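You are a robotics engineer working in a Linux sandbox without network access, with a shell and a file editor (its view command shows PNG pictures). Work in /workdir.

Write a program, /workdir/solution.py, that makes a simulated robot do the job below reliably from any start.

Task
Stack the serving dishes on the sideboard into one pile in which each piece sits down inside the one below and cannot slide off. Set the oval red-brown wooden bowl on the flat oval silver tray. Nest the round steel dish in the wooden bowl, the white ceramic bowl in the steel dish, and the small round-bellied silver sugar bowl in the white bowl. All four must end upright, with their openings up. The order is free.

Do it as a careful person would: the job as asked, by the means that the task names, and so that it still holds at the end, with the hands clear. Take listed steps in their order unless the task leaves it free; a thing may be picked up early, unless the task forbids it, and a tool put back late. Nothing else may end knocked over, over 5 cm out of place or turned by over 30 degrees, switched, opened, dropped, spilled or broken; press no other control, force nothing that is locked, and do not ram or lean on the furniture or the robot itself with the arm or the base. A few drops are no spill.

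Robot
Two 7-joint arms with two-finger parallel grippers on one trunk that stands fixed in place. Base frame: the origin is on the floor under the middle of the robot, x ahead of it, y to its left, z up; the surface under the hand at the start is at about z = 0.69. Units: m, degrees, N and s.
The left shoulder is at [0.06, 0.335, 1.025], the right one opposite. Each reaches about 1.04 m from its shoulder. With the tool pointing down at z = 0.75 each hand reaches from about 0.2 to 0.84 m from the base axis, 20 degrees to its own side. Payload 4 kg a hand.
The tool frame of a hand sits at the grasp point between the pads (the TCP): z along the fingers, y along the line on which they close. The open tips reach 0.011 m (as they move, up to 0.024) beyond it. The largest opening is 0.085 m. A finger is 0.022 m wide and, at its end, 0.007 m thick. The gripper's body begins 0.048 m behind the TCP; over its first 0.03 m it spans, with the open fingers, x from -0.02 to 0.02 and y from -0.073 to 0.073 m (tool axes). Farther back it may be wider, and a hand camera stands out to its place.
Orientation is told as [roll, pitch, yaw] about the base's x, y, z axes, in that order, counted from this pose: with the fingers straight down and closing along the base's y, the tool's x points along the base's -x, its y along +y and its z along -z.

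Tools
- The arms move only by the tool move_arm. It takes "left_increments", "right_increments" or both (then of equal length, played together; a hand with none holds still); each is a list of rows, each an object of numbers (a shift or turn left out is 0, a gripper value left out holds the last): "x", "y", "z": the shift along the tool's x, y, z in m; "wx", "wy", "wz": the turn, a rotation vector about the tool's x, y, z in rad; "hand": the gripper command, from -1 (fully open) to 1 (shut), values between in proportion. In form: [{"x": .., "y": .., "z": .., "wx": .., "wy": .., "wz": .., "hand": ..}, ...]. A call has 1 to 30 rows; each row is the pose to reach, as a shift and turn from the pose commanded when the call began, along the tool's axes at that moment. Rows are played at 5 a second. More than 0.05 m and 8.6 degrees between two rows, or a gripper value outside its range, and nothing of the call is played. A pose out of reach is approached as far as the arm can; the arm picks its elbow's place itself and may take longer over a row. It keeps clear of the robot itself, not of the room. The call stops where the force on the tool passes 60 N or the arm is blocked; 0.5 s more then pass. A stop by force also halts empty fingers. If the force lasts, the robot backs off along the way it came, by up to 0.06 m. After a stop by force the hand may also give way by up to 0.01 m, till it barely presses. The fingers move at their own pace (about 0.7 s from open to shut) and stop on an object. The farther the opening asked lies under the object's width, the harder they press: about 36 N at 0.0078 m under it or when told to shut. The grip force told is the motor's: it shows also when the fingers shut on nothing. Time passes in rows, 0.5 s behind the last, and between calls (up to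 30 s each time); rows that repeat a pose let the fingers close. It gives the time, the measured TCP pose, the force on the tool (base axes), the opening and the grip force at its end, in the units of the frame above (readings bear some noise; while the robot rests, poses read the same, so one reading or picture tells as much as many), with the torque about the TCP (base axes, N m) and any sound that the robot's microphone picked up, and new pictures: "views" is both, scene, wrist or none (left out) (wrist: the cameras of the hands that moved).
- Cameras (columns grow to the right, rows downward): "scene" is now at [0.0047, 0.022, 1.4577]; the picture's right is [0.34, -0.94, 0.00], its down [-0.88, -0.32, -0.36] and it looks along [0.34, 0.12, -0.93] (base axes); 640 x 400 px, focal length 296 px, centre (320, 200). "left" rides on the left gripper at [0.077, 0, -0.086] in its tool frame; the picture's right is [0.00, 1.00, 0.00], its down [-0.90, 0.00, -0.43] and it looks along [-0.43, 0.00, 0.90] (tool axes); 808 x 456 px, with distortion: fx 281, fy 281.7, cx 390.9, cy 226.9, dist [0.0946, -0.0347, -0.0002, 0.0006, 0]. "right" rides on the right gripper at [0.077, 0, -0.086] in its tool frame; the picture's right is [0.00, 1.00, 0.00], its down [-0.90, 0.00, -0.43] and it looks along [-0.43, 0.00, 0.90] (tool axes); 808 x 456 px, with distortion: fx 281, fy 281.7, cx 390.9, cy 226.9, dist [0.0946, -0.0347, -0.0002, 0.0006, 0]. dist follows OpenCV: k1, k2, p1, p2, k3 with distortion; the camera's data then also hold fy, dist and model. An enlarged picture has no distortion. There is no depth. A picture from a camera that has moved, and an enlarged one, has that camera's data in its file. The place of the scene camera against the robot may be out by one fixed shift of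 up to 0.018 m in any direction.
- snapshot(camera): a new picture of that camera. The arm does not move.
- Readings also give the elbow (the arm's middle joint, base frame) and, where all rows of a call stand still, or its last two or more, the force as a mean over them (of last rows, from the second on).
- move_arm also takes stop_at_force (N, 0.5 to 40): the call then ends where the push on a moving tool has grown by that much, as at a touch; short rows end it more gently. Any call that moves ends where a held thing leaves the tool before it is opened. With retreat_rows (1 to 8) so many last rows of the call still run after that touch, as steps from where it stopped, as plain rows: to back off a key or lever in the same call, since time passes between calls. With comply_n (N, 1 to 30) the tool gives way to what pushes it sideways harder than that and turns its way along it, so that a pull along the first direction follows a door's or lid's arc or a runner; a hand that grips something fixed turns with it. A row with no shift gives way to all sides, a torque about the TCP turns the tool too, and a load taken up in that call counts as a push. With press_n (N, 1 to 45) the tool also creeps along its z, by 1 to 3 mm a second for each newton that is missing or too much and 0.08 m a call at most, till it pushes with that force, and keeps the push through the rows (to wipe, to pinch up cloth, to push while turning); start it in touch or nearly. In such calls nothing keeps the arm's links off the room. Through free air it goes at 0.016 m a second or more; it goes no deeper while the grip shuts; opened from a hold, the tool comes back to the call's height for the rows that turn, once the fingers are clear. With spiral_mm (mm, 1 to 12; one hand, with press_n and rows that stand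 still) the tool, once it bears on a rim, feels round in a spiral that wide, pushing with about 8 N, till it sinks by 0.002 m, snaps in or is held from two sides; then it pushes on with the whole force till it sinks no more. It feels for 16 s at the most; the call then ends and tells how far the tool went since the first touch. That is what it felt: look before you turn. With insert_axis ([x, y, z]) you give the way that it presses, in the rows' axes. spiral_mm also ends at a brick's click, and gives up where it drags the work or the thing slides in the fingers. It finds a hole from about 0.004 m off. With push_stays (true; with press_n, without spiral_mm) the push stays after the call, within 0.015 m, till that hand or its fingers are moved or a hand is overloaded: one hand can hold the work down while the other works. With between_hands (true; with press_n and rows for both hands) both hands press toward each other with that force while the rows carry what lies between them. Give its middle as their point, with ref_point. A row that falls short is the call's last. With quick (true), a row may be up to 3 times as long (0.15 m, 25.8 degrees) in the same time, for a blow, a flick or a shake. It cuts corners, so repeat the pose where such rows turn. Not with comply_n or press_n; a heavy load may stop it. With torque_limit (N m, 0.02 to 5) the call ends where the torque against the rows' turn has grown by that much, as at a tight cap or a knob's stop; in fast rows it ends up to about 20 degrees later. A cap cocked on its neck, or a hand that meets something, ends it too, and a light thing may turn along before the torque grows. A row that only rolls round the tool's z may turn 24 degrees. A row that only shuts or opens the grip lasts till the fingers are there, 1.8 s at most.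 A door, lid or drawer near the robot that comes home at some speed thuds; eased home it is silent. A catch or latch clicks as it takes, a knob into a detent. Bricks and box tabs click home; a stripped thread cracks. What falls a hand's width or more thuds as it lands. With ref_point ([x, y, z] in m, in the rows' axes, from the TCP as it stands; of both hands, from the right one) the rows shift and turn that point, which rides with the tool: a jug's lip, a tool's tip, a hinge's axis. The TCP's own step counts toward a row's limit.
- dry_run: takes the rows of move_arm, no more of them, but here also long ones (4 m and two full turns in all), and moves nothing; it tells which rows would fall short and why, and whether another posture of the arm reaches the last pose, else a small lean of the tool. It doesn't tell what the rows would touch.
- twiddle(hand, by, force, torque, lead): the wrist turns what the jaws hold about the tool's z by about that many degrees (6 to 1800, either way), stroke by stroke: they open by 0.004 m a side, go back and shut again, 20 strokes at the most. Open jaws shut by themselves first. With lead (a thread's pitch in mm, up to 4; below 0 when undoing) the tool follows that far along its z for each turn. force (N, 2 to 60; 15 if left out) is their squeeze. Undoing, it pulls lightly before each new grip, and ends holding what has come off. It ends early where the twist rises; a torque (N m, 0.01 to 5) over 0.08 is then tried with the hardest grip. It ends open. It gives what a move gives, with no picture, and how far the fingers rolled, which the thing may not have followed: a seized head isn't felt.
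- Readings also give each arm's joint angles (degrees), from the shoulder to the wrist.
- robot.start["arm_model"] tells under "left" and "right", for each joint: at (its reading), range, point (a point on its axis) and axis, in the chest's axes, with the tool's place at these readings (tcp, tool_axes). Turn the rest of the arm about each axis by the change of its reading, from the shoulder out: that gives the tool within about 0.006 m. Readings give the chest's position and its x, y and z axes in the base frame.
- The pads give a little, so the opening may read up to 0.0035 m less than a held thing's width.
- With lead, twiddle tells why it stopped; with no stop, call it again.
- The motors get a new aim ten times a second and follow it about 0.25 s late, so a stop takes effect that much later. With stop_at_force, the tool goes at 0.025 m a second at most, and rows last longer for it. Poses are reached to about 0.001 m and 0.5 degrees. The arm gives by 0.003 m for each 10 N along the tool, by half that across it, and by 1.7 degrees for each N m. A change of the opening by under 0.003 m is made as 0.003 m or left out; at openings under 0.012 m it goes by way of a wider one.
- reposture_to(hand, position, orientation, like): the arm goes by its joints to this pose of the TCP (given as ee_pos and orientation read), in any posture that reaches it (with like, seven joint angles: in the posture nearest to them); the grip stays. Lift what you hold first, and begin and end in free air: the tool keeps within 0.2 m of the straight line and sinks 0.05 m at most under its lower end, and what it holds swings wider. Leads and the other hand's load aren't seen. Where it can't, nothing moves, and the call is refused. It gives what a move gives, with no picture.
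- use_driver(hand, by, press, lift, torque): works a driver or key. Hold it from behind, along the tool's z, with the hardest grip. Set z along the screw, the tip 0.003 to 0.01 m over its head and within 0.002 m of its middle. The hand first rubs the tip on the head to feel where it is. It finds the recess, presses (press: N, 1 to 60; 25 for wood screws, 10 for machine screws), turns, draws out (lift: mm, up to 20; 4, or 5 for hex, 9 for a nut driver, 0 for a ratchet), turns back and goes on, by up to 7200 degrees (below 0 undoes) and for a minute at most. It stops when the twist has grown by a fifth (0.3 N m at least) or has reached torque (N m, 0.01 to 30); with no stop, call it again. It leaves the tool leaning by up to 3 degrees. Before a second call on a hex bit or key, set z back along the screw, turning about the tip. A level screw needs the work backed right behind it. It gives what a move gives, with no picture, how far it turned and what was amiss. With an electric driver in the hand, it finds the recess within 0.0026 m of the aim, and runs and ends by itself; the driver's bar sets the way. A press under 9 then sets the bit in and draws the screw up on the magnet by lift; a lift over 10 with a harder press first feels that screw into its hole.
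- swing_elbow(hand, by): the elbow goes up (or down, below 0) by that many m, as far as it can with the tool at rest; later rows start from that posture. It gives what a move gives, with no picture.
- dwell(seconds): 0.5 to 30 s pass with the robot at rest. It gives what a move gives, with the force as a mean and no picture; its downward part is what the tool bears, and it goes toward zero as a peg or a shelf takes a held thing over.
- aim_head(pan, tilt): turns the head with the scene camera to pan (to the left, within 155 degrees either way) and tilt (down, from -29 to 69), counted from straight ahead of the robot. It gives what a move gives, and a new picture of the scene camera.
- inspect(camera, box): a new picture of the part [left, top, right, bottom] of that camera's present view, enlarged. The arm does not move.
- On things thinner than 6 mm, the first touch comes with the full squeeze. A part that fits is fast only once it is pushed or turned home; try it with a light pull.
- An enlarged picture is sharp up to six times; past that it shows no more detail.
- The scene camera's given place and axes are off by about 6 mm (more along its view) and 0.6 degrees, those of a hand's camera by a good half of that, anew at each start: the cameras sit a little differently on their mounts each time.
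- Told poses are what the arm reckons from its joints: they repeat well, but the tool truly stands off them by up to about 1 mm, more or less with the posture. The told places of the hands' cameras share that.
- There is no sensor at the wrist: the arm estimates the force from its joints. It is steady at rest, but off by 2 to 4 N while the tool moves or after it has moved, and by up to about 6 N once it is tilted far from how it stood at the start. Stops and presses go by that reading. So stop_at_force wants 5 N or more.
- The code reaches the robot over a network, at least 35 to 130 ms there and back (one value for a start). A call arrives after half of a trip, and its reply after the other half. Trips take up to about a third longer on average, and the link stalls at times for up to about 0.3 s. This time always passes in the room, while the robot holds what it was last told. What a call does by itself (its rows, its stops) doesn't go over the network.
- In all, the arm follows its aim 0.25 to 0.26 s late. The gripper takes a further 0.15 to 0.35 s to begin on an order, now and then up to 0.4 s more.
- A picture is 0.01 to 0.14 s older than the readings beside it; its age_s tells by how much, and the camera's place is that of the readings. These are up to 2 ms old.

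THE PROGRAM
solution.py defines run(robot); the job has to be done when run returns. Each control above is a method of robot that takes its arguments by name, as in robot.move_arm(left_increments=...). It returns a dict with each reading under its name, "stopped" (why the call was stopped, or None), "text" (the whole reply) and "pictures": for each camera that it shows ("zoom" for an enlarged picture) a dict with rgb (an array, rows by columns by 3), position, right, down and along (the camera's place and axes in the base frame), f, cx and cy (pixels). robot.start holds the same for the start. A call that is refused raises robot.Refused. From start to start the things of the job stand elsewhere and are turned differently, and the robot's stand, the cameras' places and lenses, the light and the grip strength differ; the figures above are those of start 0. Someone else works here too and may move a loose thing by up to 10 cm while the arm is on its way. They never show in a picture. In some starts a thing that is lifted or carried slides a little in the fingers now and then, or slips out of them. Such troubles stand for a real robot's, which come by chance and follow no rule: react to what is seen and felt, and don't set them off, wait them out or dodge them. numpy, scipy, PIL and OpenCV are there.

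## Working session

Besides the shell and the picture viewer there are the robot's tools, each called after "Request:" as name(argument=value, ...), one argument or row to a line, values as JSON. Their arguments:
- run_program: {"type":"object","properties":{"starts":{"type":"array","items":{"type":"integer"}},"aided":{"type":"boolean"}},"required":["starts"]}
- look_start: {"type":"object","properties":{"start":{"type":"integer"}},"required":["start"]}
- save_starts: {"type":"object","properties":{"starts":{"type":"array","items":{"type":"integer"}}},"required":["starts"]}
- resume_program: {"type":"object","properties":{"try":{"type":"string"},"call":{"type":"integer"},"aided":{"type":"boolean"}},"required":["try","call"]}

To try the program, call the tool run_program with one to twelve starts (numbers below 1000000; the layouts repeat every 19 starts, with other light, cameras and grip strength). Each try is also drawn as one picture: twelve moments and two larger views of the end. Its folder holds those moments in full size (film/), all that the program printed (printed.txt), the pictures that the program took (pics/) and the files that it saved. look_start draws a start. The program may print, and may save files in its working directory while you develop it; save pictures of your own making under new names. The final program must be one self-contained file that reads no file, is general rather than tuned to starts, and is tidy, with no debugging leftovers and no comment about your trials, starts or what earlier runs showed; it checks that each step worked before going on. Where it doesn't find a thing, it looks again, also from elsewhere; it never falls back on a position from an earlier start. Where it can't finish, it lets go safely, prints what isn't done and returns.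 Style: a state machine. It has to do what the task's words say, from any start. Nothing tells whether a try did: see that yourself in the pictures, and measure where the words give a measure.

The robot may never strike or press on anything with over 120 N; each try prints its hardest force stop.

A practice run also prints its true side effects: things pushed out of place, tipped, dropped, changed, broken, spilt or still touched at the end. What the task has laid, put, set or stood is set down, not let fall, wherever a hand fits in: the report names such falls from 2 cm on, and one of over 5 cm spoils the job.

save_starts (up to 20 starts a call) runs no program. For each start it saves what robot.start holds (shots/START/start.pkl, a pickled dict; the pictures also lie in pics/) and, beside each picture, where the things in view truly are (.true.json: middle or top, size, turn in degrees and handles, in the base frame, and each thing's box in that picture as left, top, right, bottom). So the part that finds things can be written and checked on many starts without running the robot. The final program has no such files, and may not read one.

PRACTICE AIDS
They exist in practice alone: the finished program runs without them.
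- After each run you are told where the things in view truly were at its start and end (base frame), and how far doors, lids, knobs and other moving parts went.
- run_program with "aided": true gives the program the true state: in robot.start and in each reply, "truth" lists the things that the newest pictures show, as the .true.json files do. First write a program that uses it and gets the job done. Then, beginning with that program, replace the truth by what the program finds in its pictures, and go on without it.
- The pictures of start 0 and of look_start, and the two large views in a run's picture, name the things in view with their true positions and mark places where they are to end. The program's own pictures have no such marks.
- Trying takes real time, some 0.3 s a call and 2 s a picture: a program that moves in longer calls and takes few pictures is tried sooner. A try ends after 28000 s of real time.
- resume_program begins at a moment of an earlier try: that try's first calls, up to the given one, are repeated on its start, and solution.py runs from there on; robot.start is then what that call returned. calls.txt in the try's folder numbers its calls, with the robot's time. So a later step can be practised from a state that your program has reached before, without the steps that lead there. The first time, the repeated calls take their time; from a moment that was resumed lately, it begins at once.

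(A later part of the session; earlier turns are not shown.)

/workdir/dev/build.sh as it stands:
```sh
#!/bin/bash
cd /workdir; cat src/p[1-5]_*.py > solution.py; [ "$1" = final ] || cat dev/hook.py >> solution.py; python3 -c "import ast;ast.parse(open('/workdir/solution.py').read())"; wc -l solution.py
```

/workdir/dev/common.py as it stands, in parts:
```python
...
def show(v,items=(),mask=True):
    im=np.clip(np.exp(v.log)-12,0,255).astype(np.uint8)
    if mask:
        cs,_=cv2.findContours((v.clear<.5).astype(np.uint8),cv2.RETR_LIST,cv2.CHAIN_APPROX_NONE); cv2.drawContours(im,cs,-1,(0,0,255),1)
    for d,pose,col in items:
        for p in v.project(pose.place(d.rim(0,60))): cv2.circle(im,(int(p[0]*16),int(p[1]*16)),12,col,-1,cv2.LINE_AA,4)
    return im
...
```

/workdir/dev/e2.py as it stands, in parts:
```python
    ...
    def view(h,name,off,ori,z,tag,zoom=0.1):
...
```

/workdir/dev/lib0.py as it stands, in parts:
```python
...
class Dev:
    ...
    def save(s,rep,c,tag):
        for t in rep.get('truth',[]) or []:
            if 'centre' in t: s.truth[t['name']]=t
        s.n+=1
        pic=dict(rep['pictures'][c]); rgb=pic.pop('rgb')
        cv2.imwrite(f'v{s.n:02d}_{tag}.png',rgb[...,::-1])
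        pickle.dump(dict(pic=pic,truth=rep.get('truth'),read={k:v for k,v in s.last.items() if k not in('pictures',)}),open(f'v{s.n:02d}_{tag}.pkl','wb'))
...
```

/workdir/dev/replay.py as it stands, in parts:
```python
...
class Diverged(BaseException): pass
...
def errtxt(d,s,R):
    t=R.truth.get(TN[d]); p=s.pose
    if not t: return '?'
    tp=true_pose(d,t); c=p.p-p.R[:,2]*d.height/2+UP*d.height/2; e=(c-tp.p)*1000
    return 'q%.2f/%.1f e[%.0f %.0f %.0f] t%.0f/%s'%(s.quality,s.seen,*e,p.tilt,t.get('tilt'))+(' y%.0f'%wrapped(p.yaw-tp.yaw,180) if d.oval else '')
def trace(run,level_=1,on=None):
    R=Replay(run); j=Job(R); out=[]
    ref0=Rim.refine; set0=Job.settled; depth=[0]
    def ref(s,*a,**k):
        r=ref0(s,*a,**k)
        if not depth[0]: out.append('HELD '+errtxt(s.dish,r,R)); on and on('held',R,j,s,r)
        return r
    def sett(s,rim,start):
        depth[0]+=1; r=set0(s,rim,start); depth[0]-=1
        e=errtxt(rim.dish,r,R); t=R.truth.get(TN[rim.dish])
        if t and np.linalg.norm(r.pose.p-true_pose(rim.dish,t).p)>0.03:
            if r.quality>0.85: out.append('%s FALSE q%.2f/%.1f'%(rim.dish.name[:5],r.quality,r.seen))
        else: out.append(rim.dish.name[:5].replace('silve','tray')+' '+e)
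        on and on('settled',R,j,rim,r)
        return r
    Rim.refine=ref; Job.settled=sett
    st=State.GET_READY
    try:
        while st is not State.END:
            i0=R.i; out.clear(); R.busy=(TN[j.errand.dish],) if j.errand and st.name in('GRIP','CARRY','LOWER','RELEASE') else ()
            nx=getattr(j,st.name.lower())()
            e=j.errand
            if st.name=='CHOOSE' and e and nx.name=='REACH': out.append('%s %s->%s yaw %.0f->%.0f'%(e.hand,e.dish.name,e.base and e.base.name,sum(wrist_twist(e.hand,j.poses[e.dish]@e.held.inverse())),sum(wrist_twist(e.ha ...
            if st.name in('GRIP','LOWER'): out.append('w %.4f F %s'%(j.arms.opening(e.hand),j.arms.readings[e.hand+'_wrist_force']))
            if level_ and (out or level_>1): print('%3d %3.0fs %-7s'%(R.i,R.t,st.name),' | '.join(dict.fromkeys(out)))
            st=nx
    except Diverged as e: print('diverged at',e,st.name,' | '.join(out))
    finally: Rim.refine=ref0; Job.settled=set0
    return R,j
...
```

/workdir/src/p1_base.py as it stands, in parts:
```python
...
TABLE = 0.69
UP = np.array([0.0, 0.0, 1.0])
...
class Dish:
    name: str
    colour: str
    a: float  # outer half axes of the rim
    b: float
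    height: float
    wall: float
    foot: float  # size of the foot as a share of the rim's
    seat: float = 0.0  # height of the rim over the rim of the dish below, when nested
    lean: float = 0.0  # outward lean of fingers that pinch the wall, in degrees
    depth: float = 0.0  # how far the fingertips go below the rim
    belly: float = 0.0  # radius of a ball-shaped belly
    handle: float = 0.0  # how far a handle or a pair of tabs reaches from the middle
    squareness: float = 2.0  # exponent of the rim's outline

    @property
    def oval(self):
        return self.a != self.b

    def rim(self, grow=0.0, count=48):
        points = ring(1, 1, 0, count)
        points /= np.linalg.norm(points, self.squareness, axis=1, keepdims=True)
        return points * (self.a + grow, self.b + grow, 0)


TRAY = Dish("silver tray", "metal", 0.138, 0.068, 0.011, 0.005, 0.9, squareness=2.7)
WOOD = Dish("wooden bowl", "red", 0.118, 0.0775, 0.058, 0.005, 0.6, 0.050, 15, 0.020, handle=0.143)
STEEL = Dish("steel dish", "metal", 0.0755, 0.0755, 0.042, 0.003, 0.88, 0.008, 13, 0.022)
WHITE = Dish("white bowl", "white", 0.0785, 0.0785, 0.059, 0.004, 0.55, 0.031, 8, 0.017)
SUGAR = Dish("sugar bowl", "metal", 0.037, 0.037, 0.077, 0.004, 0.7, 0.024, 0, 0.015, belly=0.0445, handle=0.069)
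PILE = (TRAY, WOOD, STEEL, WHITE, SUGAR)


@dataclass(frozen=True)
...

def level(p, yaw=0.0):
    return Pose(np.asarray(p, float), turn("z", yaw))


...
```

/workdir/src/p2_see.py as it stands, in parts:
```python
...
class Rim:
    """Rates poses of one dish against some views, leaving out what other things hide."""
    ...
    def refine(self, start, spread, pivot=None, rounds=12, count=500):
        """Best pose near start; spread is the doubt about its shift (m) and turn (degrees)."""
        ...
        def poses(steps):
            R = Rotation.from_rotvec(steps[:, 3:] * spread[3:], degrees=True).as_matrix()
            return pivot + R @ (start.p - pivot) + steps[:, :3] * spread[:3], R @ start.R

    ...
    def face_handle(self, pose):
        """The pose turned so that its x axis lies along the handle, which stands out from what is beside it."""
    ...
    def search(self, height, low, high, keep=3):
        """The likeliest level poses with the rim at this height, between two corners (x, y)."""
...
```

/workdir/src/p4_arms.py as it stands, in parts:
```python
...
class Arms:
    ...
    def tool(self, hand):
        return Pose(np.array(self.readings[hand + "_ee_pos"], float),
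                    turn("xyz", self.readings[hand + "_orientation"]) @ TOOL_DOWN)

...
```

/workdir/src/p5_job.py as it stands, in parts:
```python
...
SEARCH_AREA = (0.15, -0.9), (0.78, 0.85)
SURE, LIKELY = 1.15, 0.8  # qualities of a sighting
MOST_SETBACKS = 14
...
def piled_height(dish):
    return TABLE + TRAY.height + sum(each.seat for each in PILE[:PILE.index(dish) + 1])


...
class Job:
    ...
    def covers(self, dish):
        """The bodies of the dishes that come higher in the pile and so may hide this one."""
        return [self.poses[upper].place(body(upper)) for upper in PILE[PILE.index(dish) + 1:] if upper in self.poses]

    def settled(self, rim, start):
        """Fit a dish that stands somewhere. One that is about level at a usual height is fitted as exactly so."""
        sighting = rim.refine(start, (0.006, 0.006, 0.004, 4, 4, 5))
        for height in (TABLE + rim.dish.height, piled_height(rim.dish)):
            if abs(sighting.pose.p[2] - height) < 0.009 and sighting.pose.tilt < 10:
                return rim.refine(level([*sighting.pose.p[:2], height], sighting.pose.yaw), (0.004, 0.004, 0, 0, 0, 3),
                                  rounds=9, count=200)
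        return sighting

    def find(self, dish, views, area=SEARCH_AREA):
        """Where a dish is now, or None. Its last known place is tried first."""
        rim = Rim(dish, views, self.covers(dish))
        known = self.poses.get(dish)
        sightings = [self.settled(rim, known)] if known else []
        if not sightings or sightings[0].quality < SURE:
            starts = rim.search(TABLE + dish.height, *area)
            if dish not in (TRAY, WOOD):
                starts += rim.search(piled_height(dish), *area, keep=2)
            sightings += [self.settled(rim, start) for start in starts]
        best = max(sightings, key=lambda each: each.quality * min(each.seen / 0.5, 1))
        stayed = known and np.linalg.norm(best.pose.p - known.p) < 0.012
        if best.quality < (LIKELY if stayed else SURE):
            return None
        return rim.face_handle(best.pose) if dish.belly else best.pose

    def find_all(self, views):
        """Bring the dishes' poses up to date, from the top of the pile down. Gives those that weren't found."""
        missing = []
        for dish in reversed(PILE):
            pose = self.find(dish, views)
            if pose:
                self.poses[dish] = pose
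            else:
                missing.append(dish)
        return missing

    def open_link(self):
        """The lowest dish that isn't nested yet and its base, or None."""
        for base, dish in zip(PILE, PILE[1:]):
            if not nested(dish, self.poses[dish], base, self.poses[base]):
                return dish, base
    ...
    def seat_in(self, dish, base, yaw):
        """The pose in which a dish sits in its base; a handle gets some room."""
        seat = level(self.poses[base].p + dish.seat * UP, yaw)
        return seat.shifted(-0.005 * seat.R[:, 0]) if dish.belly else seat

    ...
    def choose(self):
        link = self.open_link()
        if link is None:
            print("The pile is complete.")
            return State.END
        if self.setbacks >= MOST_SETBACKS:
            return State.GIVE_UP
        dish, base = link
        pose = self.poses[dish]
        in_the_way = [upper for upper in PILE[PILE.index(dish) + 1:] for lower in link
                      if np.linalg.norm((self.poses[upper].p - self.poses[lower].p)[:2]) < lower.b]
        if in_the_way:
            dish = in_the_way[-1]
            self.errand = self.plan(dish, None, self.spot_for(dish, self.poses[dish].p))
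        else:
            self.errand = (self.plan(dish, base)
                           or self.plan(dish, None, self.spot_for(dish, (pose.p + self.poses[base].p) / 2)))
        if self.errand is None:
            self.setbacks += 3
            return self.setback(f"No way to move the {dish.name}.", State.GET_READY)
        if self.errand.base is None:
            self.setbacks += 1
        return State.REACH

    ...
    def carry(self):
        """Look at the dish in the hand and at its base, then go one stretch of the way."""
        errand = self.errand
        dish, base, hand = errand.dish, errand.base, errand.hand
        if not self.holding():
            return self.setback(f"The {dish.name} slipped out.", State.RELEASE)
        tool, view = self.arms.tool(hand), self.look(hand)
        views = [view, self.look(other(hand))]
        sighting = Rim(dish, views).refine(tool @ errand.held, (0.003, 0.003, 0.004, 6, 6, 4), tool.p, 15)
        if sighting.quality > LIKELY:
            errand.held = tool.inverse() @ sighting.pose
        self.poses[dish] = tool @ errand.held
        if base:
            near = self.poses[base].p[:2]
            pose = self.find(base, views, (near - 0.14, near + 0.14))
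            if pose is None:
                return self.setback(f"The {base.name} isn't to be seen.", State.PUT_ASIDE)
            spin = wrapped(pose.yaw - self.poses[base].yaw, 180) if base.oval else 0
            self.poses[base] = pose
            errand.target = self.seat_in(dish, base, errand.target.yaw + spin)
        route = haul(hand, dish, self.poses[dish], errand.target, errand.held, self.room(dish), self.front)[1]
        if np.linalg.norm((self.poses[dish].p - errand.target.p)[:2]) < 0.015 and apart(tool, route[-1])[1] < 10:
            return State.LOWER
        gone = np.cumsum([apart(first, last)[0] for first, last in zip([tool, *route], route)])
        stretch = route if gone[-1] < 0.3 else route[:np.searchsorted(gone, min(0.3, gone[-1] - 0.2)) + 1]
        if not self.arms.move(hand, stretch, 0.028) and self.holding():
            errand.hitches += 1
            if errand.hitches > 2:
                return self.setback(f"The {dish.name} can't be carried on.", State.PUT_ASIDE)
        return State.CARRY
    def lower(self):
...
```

Request:
run_program(
  starts=[19,37],
  aided=true,
)

```text
start 19: the program ran to its end; ended at 618 s after 265 calls; force stops 0; side effects: none; picture: runs/008_start19/film.png
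truly, at the start (base frame, m): wooden bowl middle [0.444, 0.001, 0.719], turned -98.0 degrees; silver tray middle [0.431, 0.326, 0.695], turned -92.0 degrees; steel parts dish middle [0.375, -0.277, 0.711], turned -81.0 degrees; wooden bowl top [0.444, 0.001, 0.698], turned -98.0 degrees; water bowl middle [0.622, -0.306, 0.719], turned 88.0 degrees; parts dish top [0.375, -0.277, 0.704], turned -81.0 degrees; silver sugar bowl middle [0.415, 0.549, 0.729], turned -150.0 degrees; water bowl top [0.622, -0.306, 0.695], turned 88.0 degrees; sealed napkin carton middle [0.588, 0.235, 0.764], turned -87.0 degrees; napkin stand middle [0.588, 0.24, 0.767], turned -87.0 degrees; pepper shaker middle [0.602, -0.181, 0.734], turned -90.0 degrees; top left small parts cabinet drawer middle [0.609, -0.525, 0.938], slid to 0.0 (shut 0.0, open 0.125); salt shaker middle [0.614, -0.131, 0.734], turned -90.0 degrees; second left small parts cabinet drawer middle [0.609, -0.525, 0.865], slid to 0.0 (shut 0.0, open 0.125); candle lantern middle [0.65, 0.003, 0.792], turned -86.0 degrees; pillar candle middle [0.65, 0.003, 0.751], turned -90.0 degrees
truly, at the end (base frame, m): wooden bowl middle [0.434, 0.328, 0.722], turned -93.0 degrees; silver tray middle [0.431, 0.327, 0.695], turned -92.0 degrees; steel parts dish middle [0.434, 0.326, 0.738], turned -82.0 degrees; wooden bowl top [0.434, 0.328, 0.701], turned -93.0 degrees; water bowl middle [0.433, 0.326, 0.763], turned 78.0 degrees; parts dish top [0.434, 0.326, 0.731], turned -82.0 degrees; silver sugar bowl middle [0.415, 0.549, 0.729], turned -150.0 degrees; water bowl top [0.432, 0.327, 0.739], turned 78.0 degrees; top left small parts cabinet drawer middle [0.609, -0.525, 0.938], slid to 0.0 (shut 0.0, open 0.125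); moth sticker middle [0.365, 0.145, 0.691], its own corners [[0.36, 0.191, 0.69], [0.32, 0.133, 0.69], [0.369, 0.099, 0.69], [0.409, 0.156, 0.69]], 100% lying open; sealed napkin carton middle [0.588, 0.235, 0.764], turned -87.0 degrees; second left small parts cabinet drawer middle [0.609, -0.525, 0.865], slid to 0.0 (shut 0.0, open 0.125); loudspeaker middle [0.599, 0.514, 0.825], turned -93.0 degrees
truly, parts that move: top left small parts cabinet drawer slides from 0 (shut) to 125 (open) mm: 0 at the start, 0 to 0 on the way, 0 at the end; second left small parts cabinet drawer slides from 0 (shut) to 125 (open) mm: 0 at the start, 0 to 0 on the way, 0 at the end; top second small parts cabinet drawer slides from 0 (shut) to 125 (open) mm: 0 at the start, 0 to 0 on the way, 0 at the end; third left small parts cabinet drawer slides from 0 (shut) to 125 (open) mm: 0 at the start, 0 to 0 on the way, 0 at the end; speaker volume knob turns from 0 (shut) to 270 (open) degrees: 0 at the start, 0 to 0 on the way, 0 at the end; second second small parts cabinet drawer slides from 0 (shut) to 125 (open) mm: 0 at the start, 0 to 0 on the way, 0 at the end; top third small parts cabinet drawer slides from 0 (shut) to 125 (open) mm: 0 at the start, 0 to 0 on the way, 0 at the end; second third small parts cabinet drawer slides from 0 (shut) to 125 (open) mm: 0 at the start, 0 to 0 on the way, 0 at the end
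Not found: steel dish
Not found: steel dish
Not found: steel dish
Not found: steel dish
Not found: steel dish
Not done: the sugar bowl doesn't sit in the white bowl.

start 37: the program ran to its end; ended at 388 s after 161 calls; force stops 0; side effects: none; picture: runs/008_start37/film.png
truly, at the start (base frame, m): wooden bowl middle [0.394, -0.099, 0.719], turned -98.0 degrees; silver tray middle [0.348, 0.284, 0.695], turned -94.0 degrees; steel parts dish middle [0.37, -0.37, 0.711], turned -90.0 degrees; wooden bowl top [0.394, -0.099, 0.698], turned -98.0 degrees; water bowl middle [0.407, -0.555, 0.719], turned 162.0 degrees; parts dish top [0.37, -0.37, 0.704], turned -90.0 degrees; silver sugar bowl middle [0.327, 0.579, 0.729], turned 29.0 degrees; water bowl top [0.407, -0.555, 0.695], turned 162.0 degrees; top left small parts cabinet drawer middle [0.559, -0.625, 0.938], slid to 0.0 (shut 0.0, open 0.125); second left small parts cabinet drawer middle [0.559, -0.625, 0.865], slid to 0.0 (shut 0.0, open 0.125); moth sticker middle [0.315, 0.045, 0.691], its own corners [[0.31, 0.091, 0.69], [0.27, 0.033, 0.69], [0.319, -0.001, 0.69], [0.359, 0.056, 0.69]], 100% lying open; sealed napkin carton middle [0.538, 0.135, 0.764], turned -87.0 degrees; top second small parts cabinet drawer middle [0.559, -0.722, 0.938], slid to 0.0 (shut 0.0, open 0.125); third left small parts cabinet drawer middle [0.559, -0.625, 0.792], slid to 0.0 (shut 0.0, open 0.125); napkin stand middle [0.538, 0.14, 0.767], turned -87.0 degrees; candle lantern middle [0.6, -0.097, 0.792], turned -86.0 degrees
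truly, at the end (base frame, m): wooden bowl middle [0.345, 0.288, 0.722], turned -91.0 degrees; silver tray middle [0.348, 0.284, 0.695], turned -94.0 degrees; steel parts dish middle [0.37, -0.37, 0.711], turned -90.0 degrees; wooden bowl top [0.345, 0.288, 0.701], turned -91.0 degrees; water bowl middle [0.407, -0.555, 0.719], turned 162.0 degrees; parts dish top [0.37, -0.37, 0.704], turned -90.0 degrees; silver sugar bowl middle [0.327, 0.579, 0.729], turned 29.0 degrees; water bowl top [0.407, -0.555, 0.695], turned 162.0 degrees; loudspeaker middle [0.549, 0.414, 0.825], turned -93.0 degrees; speaker volume knob middle [0.455, 0.449, 0.736], turned to 0.0 degrees (shut 0.0, open 270.0); sealed napkin carton middle [0.538, 0.135, 0.764], turned -87.0 degrees; pepper shaker middle [0.552, -0.281, 0.734], turned -90.0 degrees; top left small parts cabinet drawer middle [0.559, -0.625, 0.938], slid to 0.0 (shut 0.0, open 0.125); salt shaker middle [0.564, -0.231, 0.734], turned -90.0 degrees
truly, parts that move: top left small parts cabinet drawer slides from 0 (shut) to 125 (open) mm: 0 at the start, 0 to 0 on the way, 0 at the end; second left small parts cabinet drawer slides from 0 (shut) to 125 (open) mm: 0 at the start, 0 to 0 on the way, 0 at the end; top second small parts cabinet drawer slides from 0 (shut) to 125 (open) mm: 0 at the start, 0 to 0 on the way, 0 at the end; third left small parts cabinet drawer slides from 0 (shut) to 125 (open) mm: 0 at the start, 0 to 0 on the way, 0 at the end; second second small parts cabinet drawer slides from 0 (shut) to 125 (open) mm: 0 at the start, 0 to 0 on the way, 0 at the end; bottom left small parts cabinet drawer slides from 0 (shut) to 125 (open) mm: 0 at the start, 0 to 0 on the way, 0 at the end; speaker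 volume knob turns from 0 (shut) to 270 (open) degrees: 0 at the start, 0 to 0 on the way, 0 at the end; top third small parts cabinet drawer slides from 0 (shut) to 125 (open) mm: 0 at the start, 0 to 0 on the way, 0 at the end
Not found: silver tray
Not found: silver tray
Not found: silver tray
Not found: silver tray
Not found: silver tray
Not done: the steel dish doesn't sit in the wooden bowl.
Not done: the white bowl doesn't sit in the steel dish.
Not done: the sugar bowl doesn't sit in the white bowl.
```

View /workdir/runs/008_start19/film.png

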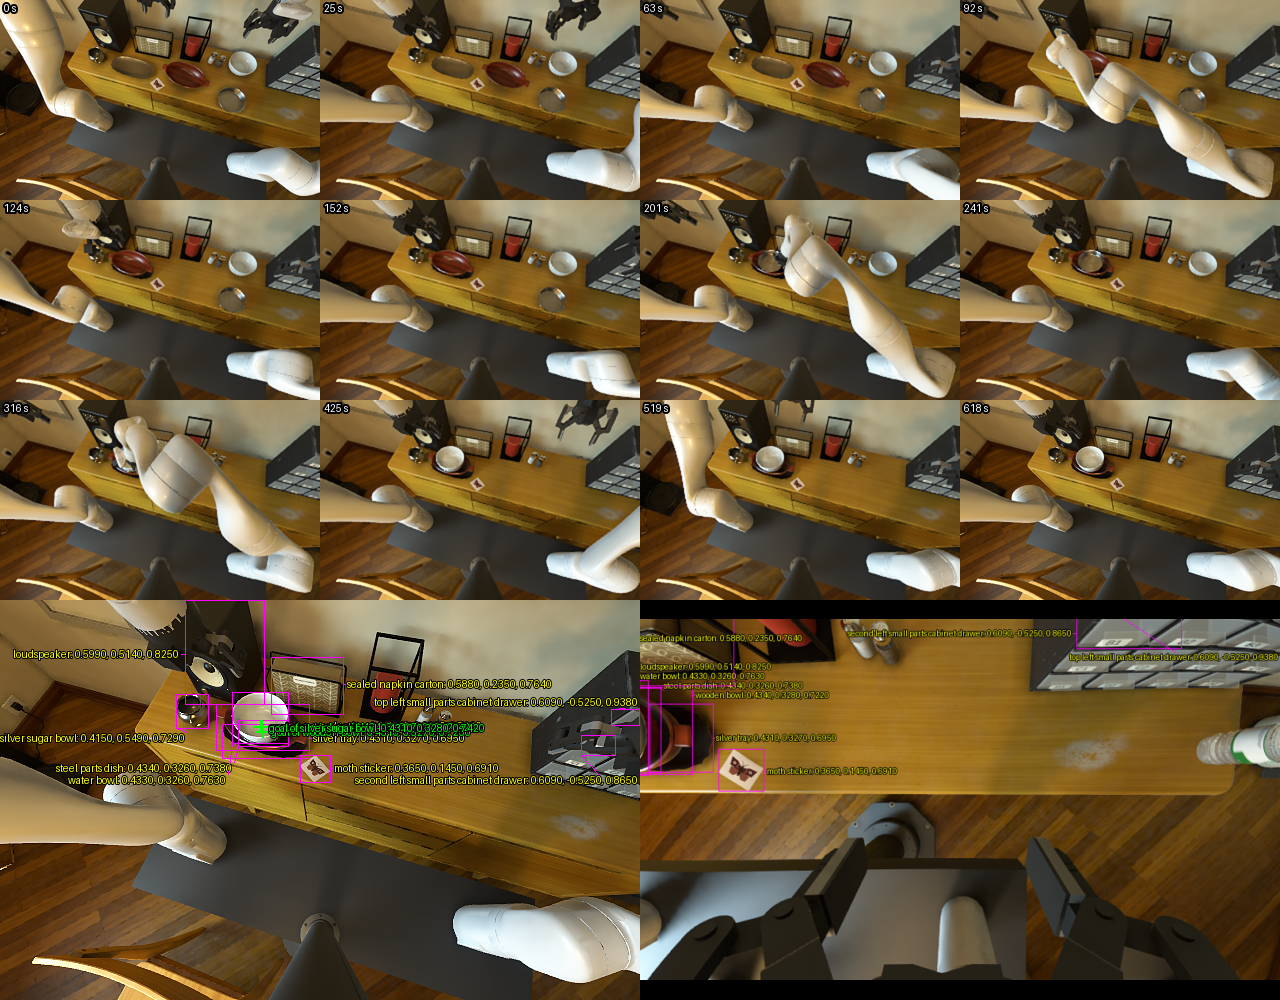

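```bash
cd /workdir && (python3 dev/replay.py 008_start19 > /tmp/a.txt 2>&1 & python3 dev/replay.py 008_start37 > /tmp/b.txt 2>&1; wait); cut -c1-400 /tmp/a.txt | head -48; cut -c1-400 /tmp/b.txt | head -20
```

```text
== 008_start19
 24  39s SWEEP   sugar q1.29/5.0 e[-1 0 -1] t0/0 | sugar q1.29/5.0 e[-2 -1 -1] t0/0 | white q1.39/5.1 e[1 -1 0] t0/0 | white q1.41/5.1 e[3 -1 0] t0/0 | white FALSE q0.87/4.9 | steel q1.52/6.0 e[2 -2 0] t0/0 | steel q1.51/6.1 e[2 -1 0] t0/0 | woode q1.37/6.6 e[2 -1 0] t0/0 y-1 | tray q1.53/6.1 e[0 1 1] t0/0 y0
 26  63s CHOOSE  right wooden bowl->silver tray yaw -99->-92
 31  74s REACH   woode q1.55/0.7 e[3 -2 0] t0/0 y-0 | woode q1.56/0.6 e[2 -2 0] t0/0 y-1
 33  77s GRIP    w 0.0048 F [-0.9, 0.8, -4.0]
 36  81s CARRY   HELD q1.45/1.1 e[4 -0 -4] t3/3 y2 | tray q1.62/1.0 e[0 2 1] t0/0 y1
 39  85s CARRY   HELD q1.50/1.2 e[3 -2 -2] t7/8 y-0 | tray q1.44/0.9 e[1 2 1] t0/0 y1
 41  85s CARRY   HELD q1.51/1.2 e[2 0 -3] t2/1 y1 | tray q1.25/0.8 e[1 1 1] t0/0 y-2
 42  92s LOWER   w 0.0048 F [-0.5, -0.4, 3.0]
 51 108s SURVEY  sugar q1.36/2.0 e[-1 -0 -1] t0/0 | white q1.19/1.1 e[-6 -0 0] t0/0 | steel q1.49/2.4 e[2 -0 0] t0/0 | woode q1.30/3.2 e[0 2 -3] t0/0 y-1 | tray q0.84/1.6 e[2 -1 1] t0/0 y-0 | silve FALSE q0.96/1.1 | silve FALSE q0.94/0.7
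 73 157s SWEEP   sugar q1.31/5.0 e[-1 -0 -1] t0/0 | white q1.41/5.1 e[2 -1 0] t0/0 | steel q1.53/6.0 e[2 -2 0] t0/0 | woode q1.38/5.5 e[0 -1 -3] t0/0 y-0 | tray q0.85/3.2 e[1 -0 1] t0/0 y1
 75 168s CHOOSE  right steel dish->wooden bowl yaw -180->-184
 80 178s REACH   steel q1.36/0.9 e[1 0 0] t0/0 | steel q1.43/0.8 e[1 0 0] t0/0
 82 182s GRIP    w 0.0028 F [0.7, 0.8, -2.1]
 85 187s CARRY   HELD q1.38/1.4 e[1 2 -2] t7/7 | woode q1.40/1.0 e[2 -0 -3] t0/0 y-3
 88 190s CARRY   HELD q1.52/1.5 e[0 1 1] t0/1 | woode q1.26/1.3 e[2 1 -3] t0/0 y-3
 91 194s CARRY   HELD q1.54/1.5 e[0 1 1] t0/1 | woode q1.31/1.4 e[1 -1 -3] t0/0 y-2
 93 194s CARRY   HELD q1.44/1.5 e[-0 2 -0] t0/1 | woode q1.29/0.9 e[2 -1 -3] t0/0 y-2
      !! call 94 stopped in row 17 (right hand): the force on the tool changed by as much as was asked; the commanded pose now 
 94 199s LOWER   w 0.0028 F [-0.1, 1.7, 2.4]
103 213s SURVEY  sugar q1.23/3.0 e[-1 -0 -1] t0/0 | white q1.39/0.9 e[-7 0 0] t0/0 | steel q1.42/3.1 e[-0 0 0] t0/1 | woode q1.01/2.6 e[1 -2 -3] t0/0 y-0 | tray q0.76/1.6 e[1 -2 1] t0/0 y2 | silve FALSE q0.96/1.9
125 266s SWEEP   sugar q1.31/5.0 e[-1 -1 -1] t0/0 | white q1.39/5.1 e[2 -0 0] t0/0 | steel q1.49/5.4 e[-0 1 0] t0/1 | woode q0.98/4.5 e[1 -1 -3] t0/0 y-1 | tray q0.84/3.2 e[1 -1 1] t0/0 y1
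127 280s CHOOSE  right white bowl->steel dish yaw -45->-51
132 292s REACH   white q1.40/0.9 e[1 -1 0] t0/0 | white q1.14/0.8 e[1 -1 0] t0/0
134 296s GRIP    w 0.0028 F [-0.5, 0.5, -3.0]
137 301s CARRY   HELD q1.27/0.8 e[2 -0 -3] t7/5 | steel q1.62/1.0 e[1 1 0] t0/1
140 306s CARRY   HELD q1.54/1.4 e[4 -1 1] t2/3 | steel q1.58/1.0 e[1 1 0] t0/1
143 310s CARRY   HELD q1.42/1.5 e[2 -2 -1] t0/1 | steel q1.43/1.4 e[1 1 0] t0/1
145 310s CARRY   HELD q1.37/1.5 e[1 1 -4] t6/1 | steel q1.30/0.7 e[1 0 0] t0/1
146 316s LOWER   w 0.0028 F [-2.9, 1.0, 1.6]
155 331s SURVEY  sugar q1.38/2.0 e[-2 -2 -1] t0/0 | white q1.44/2.9 e[-0 0 -3] t0/4 | steel q0.88/1.3 e[-10 12 -2] t10/2 | steel FALSE q0.91/1.3 | steel FALSE q0.89/0.8 | steel q0.85/1.0 e[-8 11 0] t0/2 | steel FALSE q0.97/0.7 | woode q0.92/2.0 e[-0 -1 -3] t0/0 y-0 | woode q0.83/2.1 e[-3 -1 -3] t0/0 y-7 | tray q0.87/1.6 e[2 -0 1] t0/0 y0 | silve FALSE q0.89/1.9 | silve FALSE q0.90/0.8
Not found: steel dish
177 382s SWEEP   sugar q1.30/5.0 e[-1 -0 -1] t0/0 | white q1.48/5.0 e[-0 1 -3] t0/4 | steel q0.74/1.8 e[-10 -6 0] t0/2 | steel q0.76/1.8 e[-10 -7 0] t0/2 | woode q0.87/3.7 e[0 -1 -3] t0/0 y-1 | tray q0.85/3.2 e[1 -1 1] t0/0 y0
Not found: steel dish
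199 440s SWEEP   sugar q1.29/5.0 e[-1 -0 -1] t0/0 | white q1.48/5.0 e[-0 1 -3] t0/4 | steel q0.79/1.6 e[-11 -5 0] t0/2 | steel q0.73/1.7 e[-11 -6 0] t0/2 | woode q0.88/3.6 e[0 -1 -3] t0/0 y-1 | tray q0.83/3.2 e[1 -1 1] t0/0 y1
Not found: steel dish
221 500s SWEEP   sugar q1.29/5.0 e[-1 -0 -1] t0/0 | white q1.48/5.0 e[-0 1 -3] t0/4 | steel q0.75/1.7 e[-12 -5 0] t0/2 | steel q0.73/1.7 e[-11 -6 0] t0/2 | woode q0.87/3.7 e[0 -1 -3] t0/0 y-1 | tray q0.83/3.2 e[1 -1 1] t0/0 y1
Not found: steel dish
243 558s SWEEP   sugar q1.29/5.0 e[-1 -0 -1] t0/0 | white q1.48/5.0 e[-0 1 -3] t0/4 | steel q0.75/1.7 e[-12 -5 0] t0/2 | woode q0.86/3.7 e[1 -1 -3] t0/0 y-1 | woode q0.86/3.6 e[1 -1 -3] t0/0 y-1 | tray q0.86/3.2 e[1 -1 1] t0/0 y1
Not found: steel dish
265 618s SWEEP   sugar q1.31/5.0 e[-1 -0 -1] t0/0 | white q1.49/4.9 e[-0 1 -3] t0/4 | steel q0.77/1.6 e[-11 -5 0] t0/2 | steel q0.71/1.8 e[-15 -3 0] t0/2 | woode q0.89/3.6 e[1 -1 -3] t0/0 y-0 | woode q0.89/3.6 e[1 -1 -3] t0/0 y-1 | tray q0.84/3.2 e[1 -2 1] t0/0 y1
Not done: the sugar bowl doesn't sit in the white bowl.
== 008_start37
 24  55s SWEEP   sugar q1.31/4.0 e[2 -1 -1] t0/0 | white q1.44/4.7 e[-2 1 0] t0/0 | white q1.45/4.7 e[-2 0 0] t0/0 | steel q1.55/5.4 e[-2 -0 0] t0/0 | woode q1.38/6.5 e[-1 -1 0] t0/0 y-1 | woode q1.34/6.5 e[0 3 0] t0/0 y0 | tray q1.35/6.1 e[1 -0 1] t0/0 y-0
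 26  80s CHOOSE  right wooden bowl->silver tray yaw -99->-94
 31  90s REACH   woode q1.64/0.8 e[1 -2 0] t0/0 y0 | woode q1.40/0.6 e[1 -1 0] t0/0 y-1
 33  94s GRIP    w 0.0048 F [0.5, 1.3, -2.8]
 36  98s CARRY   HELD q1.41/1.1 e[1 -3 -5] t4/4 y0 | tray q1.59/1.0 e[1 1 1] t0/0 y1
 39 102s CARRY   HELD q1.46/1.2 e[2 -1 -5] t2/1 y-0 | tray q1.46/1.1 e[3 4 1] t0/0 y-2
 41 102s CARRY   HELD q1.47/1.2 e[3 -2 -5] t1/2 y-2 | tray q1.22/0.6 e[1 1 1] t0/0 y0
 42 106s LOWER   w 0.0048 F [-0.5, 1.3, -1.4]
 51 121s SURVEY  sugar q1.26/2.0 e[2 -1 -1] t0/0 | white q1.51/1.0 e[-2 -0 0] t0/0 | steel q1.42/2.0 e[-1 1 0] t0/0 | woode q1.38/3.3 e[2 -1 -3] t0/0 y-2 | tray q0.74/1.5 e[1 1 1] t0/0 y-1
Not found: silver tray
 73 172s SWEEP   sugar q1.30/4.0 e[3 -2 -1] t0/0 | white q1.47/4.7 e[-3 0 0] t0/0 | steel q1.57/5.4 e[-2 -0 0] t0/0 | woode q1.32/5.6 e[1 -2 -3] t0/0 y-2 | tray q0.67/3.2 e[4 1 1] t0/0 y-1
Not found: silver tray
 95 226s SWEEP   sugar q1.31/4.0 e[2 -1 -1] t0/0 | white q1.44/4.7 e[-2 0 0] t0/0 | steel q1.57/5.4 e[-2 -0 0] t0/0 | woode q1.32/5.6 e[1 -2 -3] t0/0 y-1 | tray q0.67/3.3 e[6 1 1] t0/0 y-2
Not found: silver tray
117 281s SWEEP   sugar q1.30/4.0 e[2 -1 -1] t0/0 | white q1.45/4.7 e[-2 0 0] t0/0 | steel q1.56/5.4 e[-2 -0 0] t0/0 | woode q1.32/5.6 e[0 -1 -3] t0/0 y-1 | tray q0.66/3.3 e[4 -0 1] t0/0 y-1
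Not found: silver tray
139 335s SWEEP   sugar q1.32/4.0 e[2 -1 -1] t0/0 | white q1.44/4.7 e[-2 1 0] t0/0 | steel q1.56/5.5 e[-2 -0 0] t0/0 | woode q1.32/5.6 e[0 -1 -3] t0/0 y-1 | tray q0.68/3.3 e[4 1 1] t0/0 y-1
Not found: silver tray
161 388s SWEEP   sugar q1.33/4.0 e[2 -2 -1] t0/0 | white q1.44/4.7 e[-3 0 0] t0/0 | steel q1.58/5.4 e[-2 -1 0] t0/0 | woode q1.33/5.6 e[0 -1 -3] t0/0 y-1 | tray q0.68/3.3 e[5 -1 1] t0/0 y-1
```

```bash
cd /workdir && cat > dev/t10.py <<'E'
exec(open('/workdir/dev/replay.py').read().split("if __name__")[0])
run=sys.argv[1]; want=[int(a) for a in sys.argv[2:]]
ims=[]
def on(kind,R,j,rim,r):
    if R.i in want and kind=='held':
        for v in rim.views: ims.append(show(v,[(rim.dish,r.pose,(0,255,0))]))
    if R.i>max(want): raise Diverged('done')
trace(run,0,on)
from PIL import Image
rows=[np.hstack(ims[i:i+2]) for i in range(0,len(ims),2)]
Image.fromarray(np.vstack(rows)).save('dev/a.png')
E
python3 dev/t10.py 008_start19 137 145
```

```text
      !! call 94 stopped in row 17 (right hand): the force on the tool changed by as much as was asked; the commanded pose now 
diverged at done SURVEY sugar q1.38/2.0 e[-2 -2 -1] t0/0
```

View /workdir/dev/a.png

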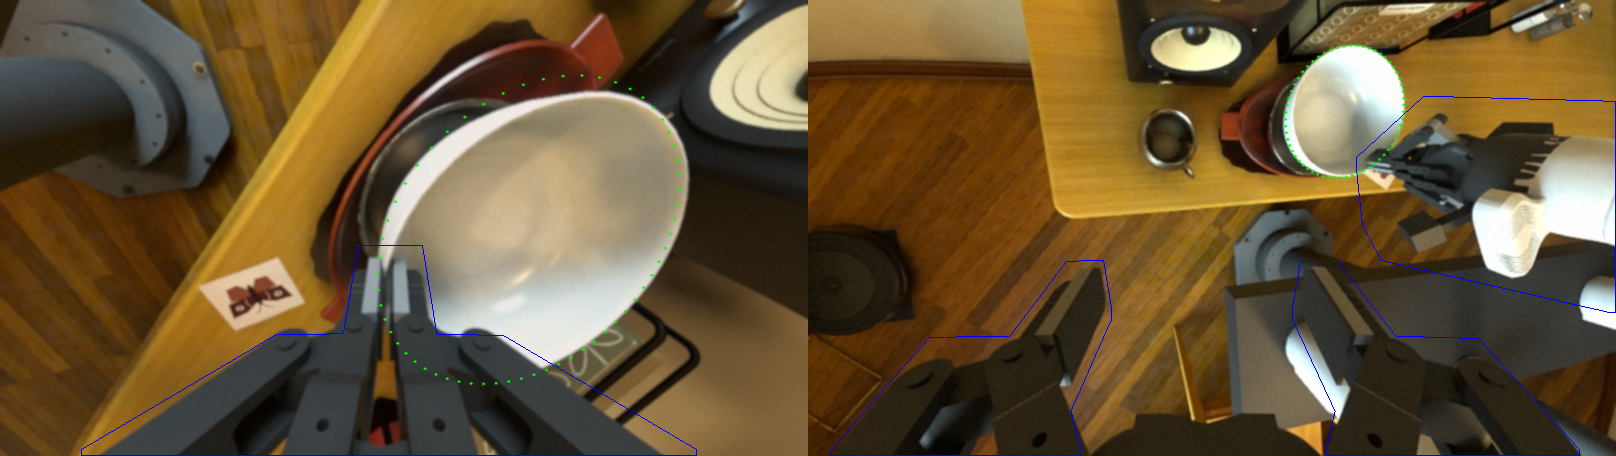

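```bash
cd /workdir && python3 - <<'E'
p='src/p5_job.py'; s=open(p).read()
old=s[s.index('    def settled(self'):s.index('    def find_all(self')]
new='''    def settled(self, rim, start):
        """Fit a dish that stands somewhere. One that is about level at a usual height is fitted as exactly so."""
        sighting = rim.refine(start, (0.006, 0.006, 0.004, 4, 4, 5))
        pose = sighting.pose
        height = min(TABLE + rim.dish.height, piled_height(rim.dish), key=lambda usual: abs(usual - pose.p[2]))
        if abs(pose.p[2] - height) > 0.009 or pose.tilt > 10:
            return sighting
        return rim.refine(level([*pose.p[:2], height], pose.yaw), (0.004, 0.004, 0, 0, 0, 3), rounds=9, count=200)

    def find(self, dish, views, area=SEARCH_AREA):
        """Where a dish is now, or None. Its last known place is tried first."""
        known = self.poses.get(dish)
        upper = NEXT.get(dish)
        cover = self.poses.get(upper)
        if cover and upper.a > dish.a and abs(cover.p[2] - piled_height(upper)) < 0.009:
            # A wider dish hides this one, but can stand so high only on it.
            return known if known and aside(known, cover) < 0.02 else level(cover.p - upper.seat * UP)

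        def believable(sighting):
            shaded = cover and aside(sighting.pose, cover) < upper.b
            stayed = known and aside(sighting.pose, known) < 0.012
            return sighting.weight > (FAINT if shaded else LIKELY if stayed else SURE)

        rim = Rim(dish, views, self.covers(dish))
        sightings = [self.settled(rim, known)] if known else []
        if not sightings or sightings[0].weight < SURE:
            starts = rim.search(TABLE + dish.height, *area)
            if dish not in (TRAY, WOOD):
                starts += rim.search(piled_height(dish), *area, keep=2)
            if cover:
                starts += rim.search(piled_height(dish), cover.p[:2] - 0.03, cover.p[:2] + 0.03, keep=1)
            sightings += [self.settled(rim, start) for start in starts]
        best = max(filter(believable, sightings), key=lambda each: each.weight, default=None)
        if best is None:
            return None
        if known and best.weight < SURE and aside(best.pose, known) < 0.012:
            return known
        return rim.face_handle(best.pose) if dish.belly else best.pose

'''
s=s.replace(old,new)
s=s.replace("SURE, LIKELY = 1.15, 0.8 ","SURE, LIKELY, FAINT = 1.15, 0.8, 0.5 ")
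s=s.replace("seat = level(self.poses[base].p + dish.seat * UP, yaw)","seat = level([*self.poses[base].p[:2], piled_height(dish)], yaw)")
s=s.replace('''        sighting = Rim(dish, views).refine(tool @ errand.held, (0.003, 0.003, 0.004, 6, 6, 4), tool.p, 15)
''','''        rim, doubt = Rim(dish, views), np.array([0.003, 0.003, 0.004, 6, 6, 4])
        sighting = max((rim.refine(tool @ errand.held, scale * doubt, tool.p, 15) for scale in (0.25, 0.6, 1, 2)),
                       key=lambda each: each.quality)
''')
s=s.replace("np.linalg.norm((self.poses[upper].p - self.poses[lower].p)[:2]) < lower.b","aside(self.poses[upper], self.poses[lower]) < lower.b")
s=s.replace("np.linalg.norm((self.poses[dish].p - errand.target.p)[:2]) < 0.015","aside(self.poses[dish], errand.target) < 0.015")
open(p,'w').write(s)
p='src/p1_base.py'; s=open(p).read()
s=s.replace("PILE = (TRAY, WOOD, STEEL, WHITE, SUGAR)\n","PILE = (TRAY, WOOD, STEEL, WHITE, SUGAR)\nNEXT = dict(zip(PILE, PILE[1:]))\n")
s=s.replace('''def level(p, yaw=0.0):''','''def aside(first, last):
    """Distance between two poses as seen from above."""
    return np.linalg.norm((last.p - first.p)[:2])


def level(p, yaw=0.0):''')
open(p,'w').write(s)
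p='src/p2_see.py'; s=open(p).read()
s+='''
    @property
    def weight(self):
        """The quality, marked down where less than half a rim was in view."""
        return self.quality * min(self.seen / 0.5, 1)
'''
open(p,'w').write(s)
p='dev/replay.py'; s=open(p).read()
s=s.replace("out.append('%s FALSE q%.2f/%.1f'%(rim.dish.name[:5],r.quality,r.seen))","out.append('%s FALSE q%.2f/%.1f @%.2f,%.2f'%(rim.dish.name[:5],r.quality,r.seen,*r.pose.p[:2]))")
s=s.replace("if not depth[0]: out.append('HELD '+errtxt(s.dish,r,R)); on and on('held',R,j,s,r)","if not depth[0]: held.append((r.quality,'HELD '+errtxt(s.dish,r,R),s,r))")
s=s.replace("out=[]\n","out=[]; held=[]\n")
s=s.replace("            e=j.errand\n","""            e=j.errand
            if held:
                b=max(held,key=lambda h:h[0]); out.insert(0,b[1]+' (%s)'%' '.join('%.2f'%h[0] for h in held)); on and on('held',R,j,b[2],b[3]); held.clear()
""")
open(p,'w').write(s)
E
dev/build.sh
```

```text
1046 solution.py
```

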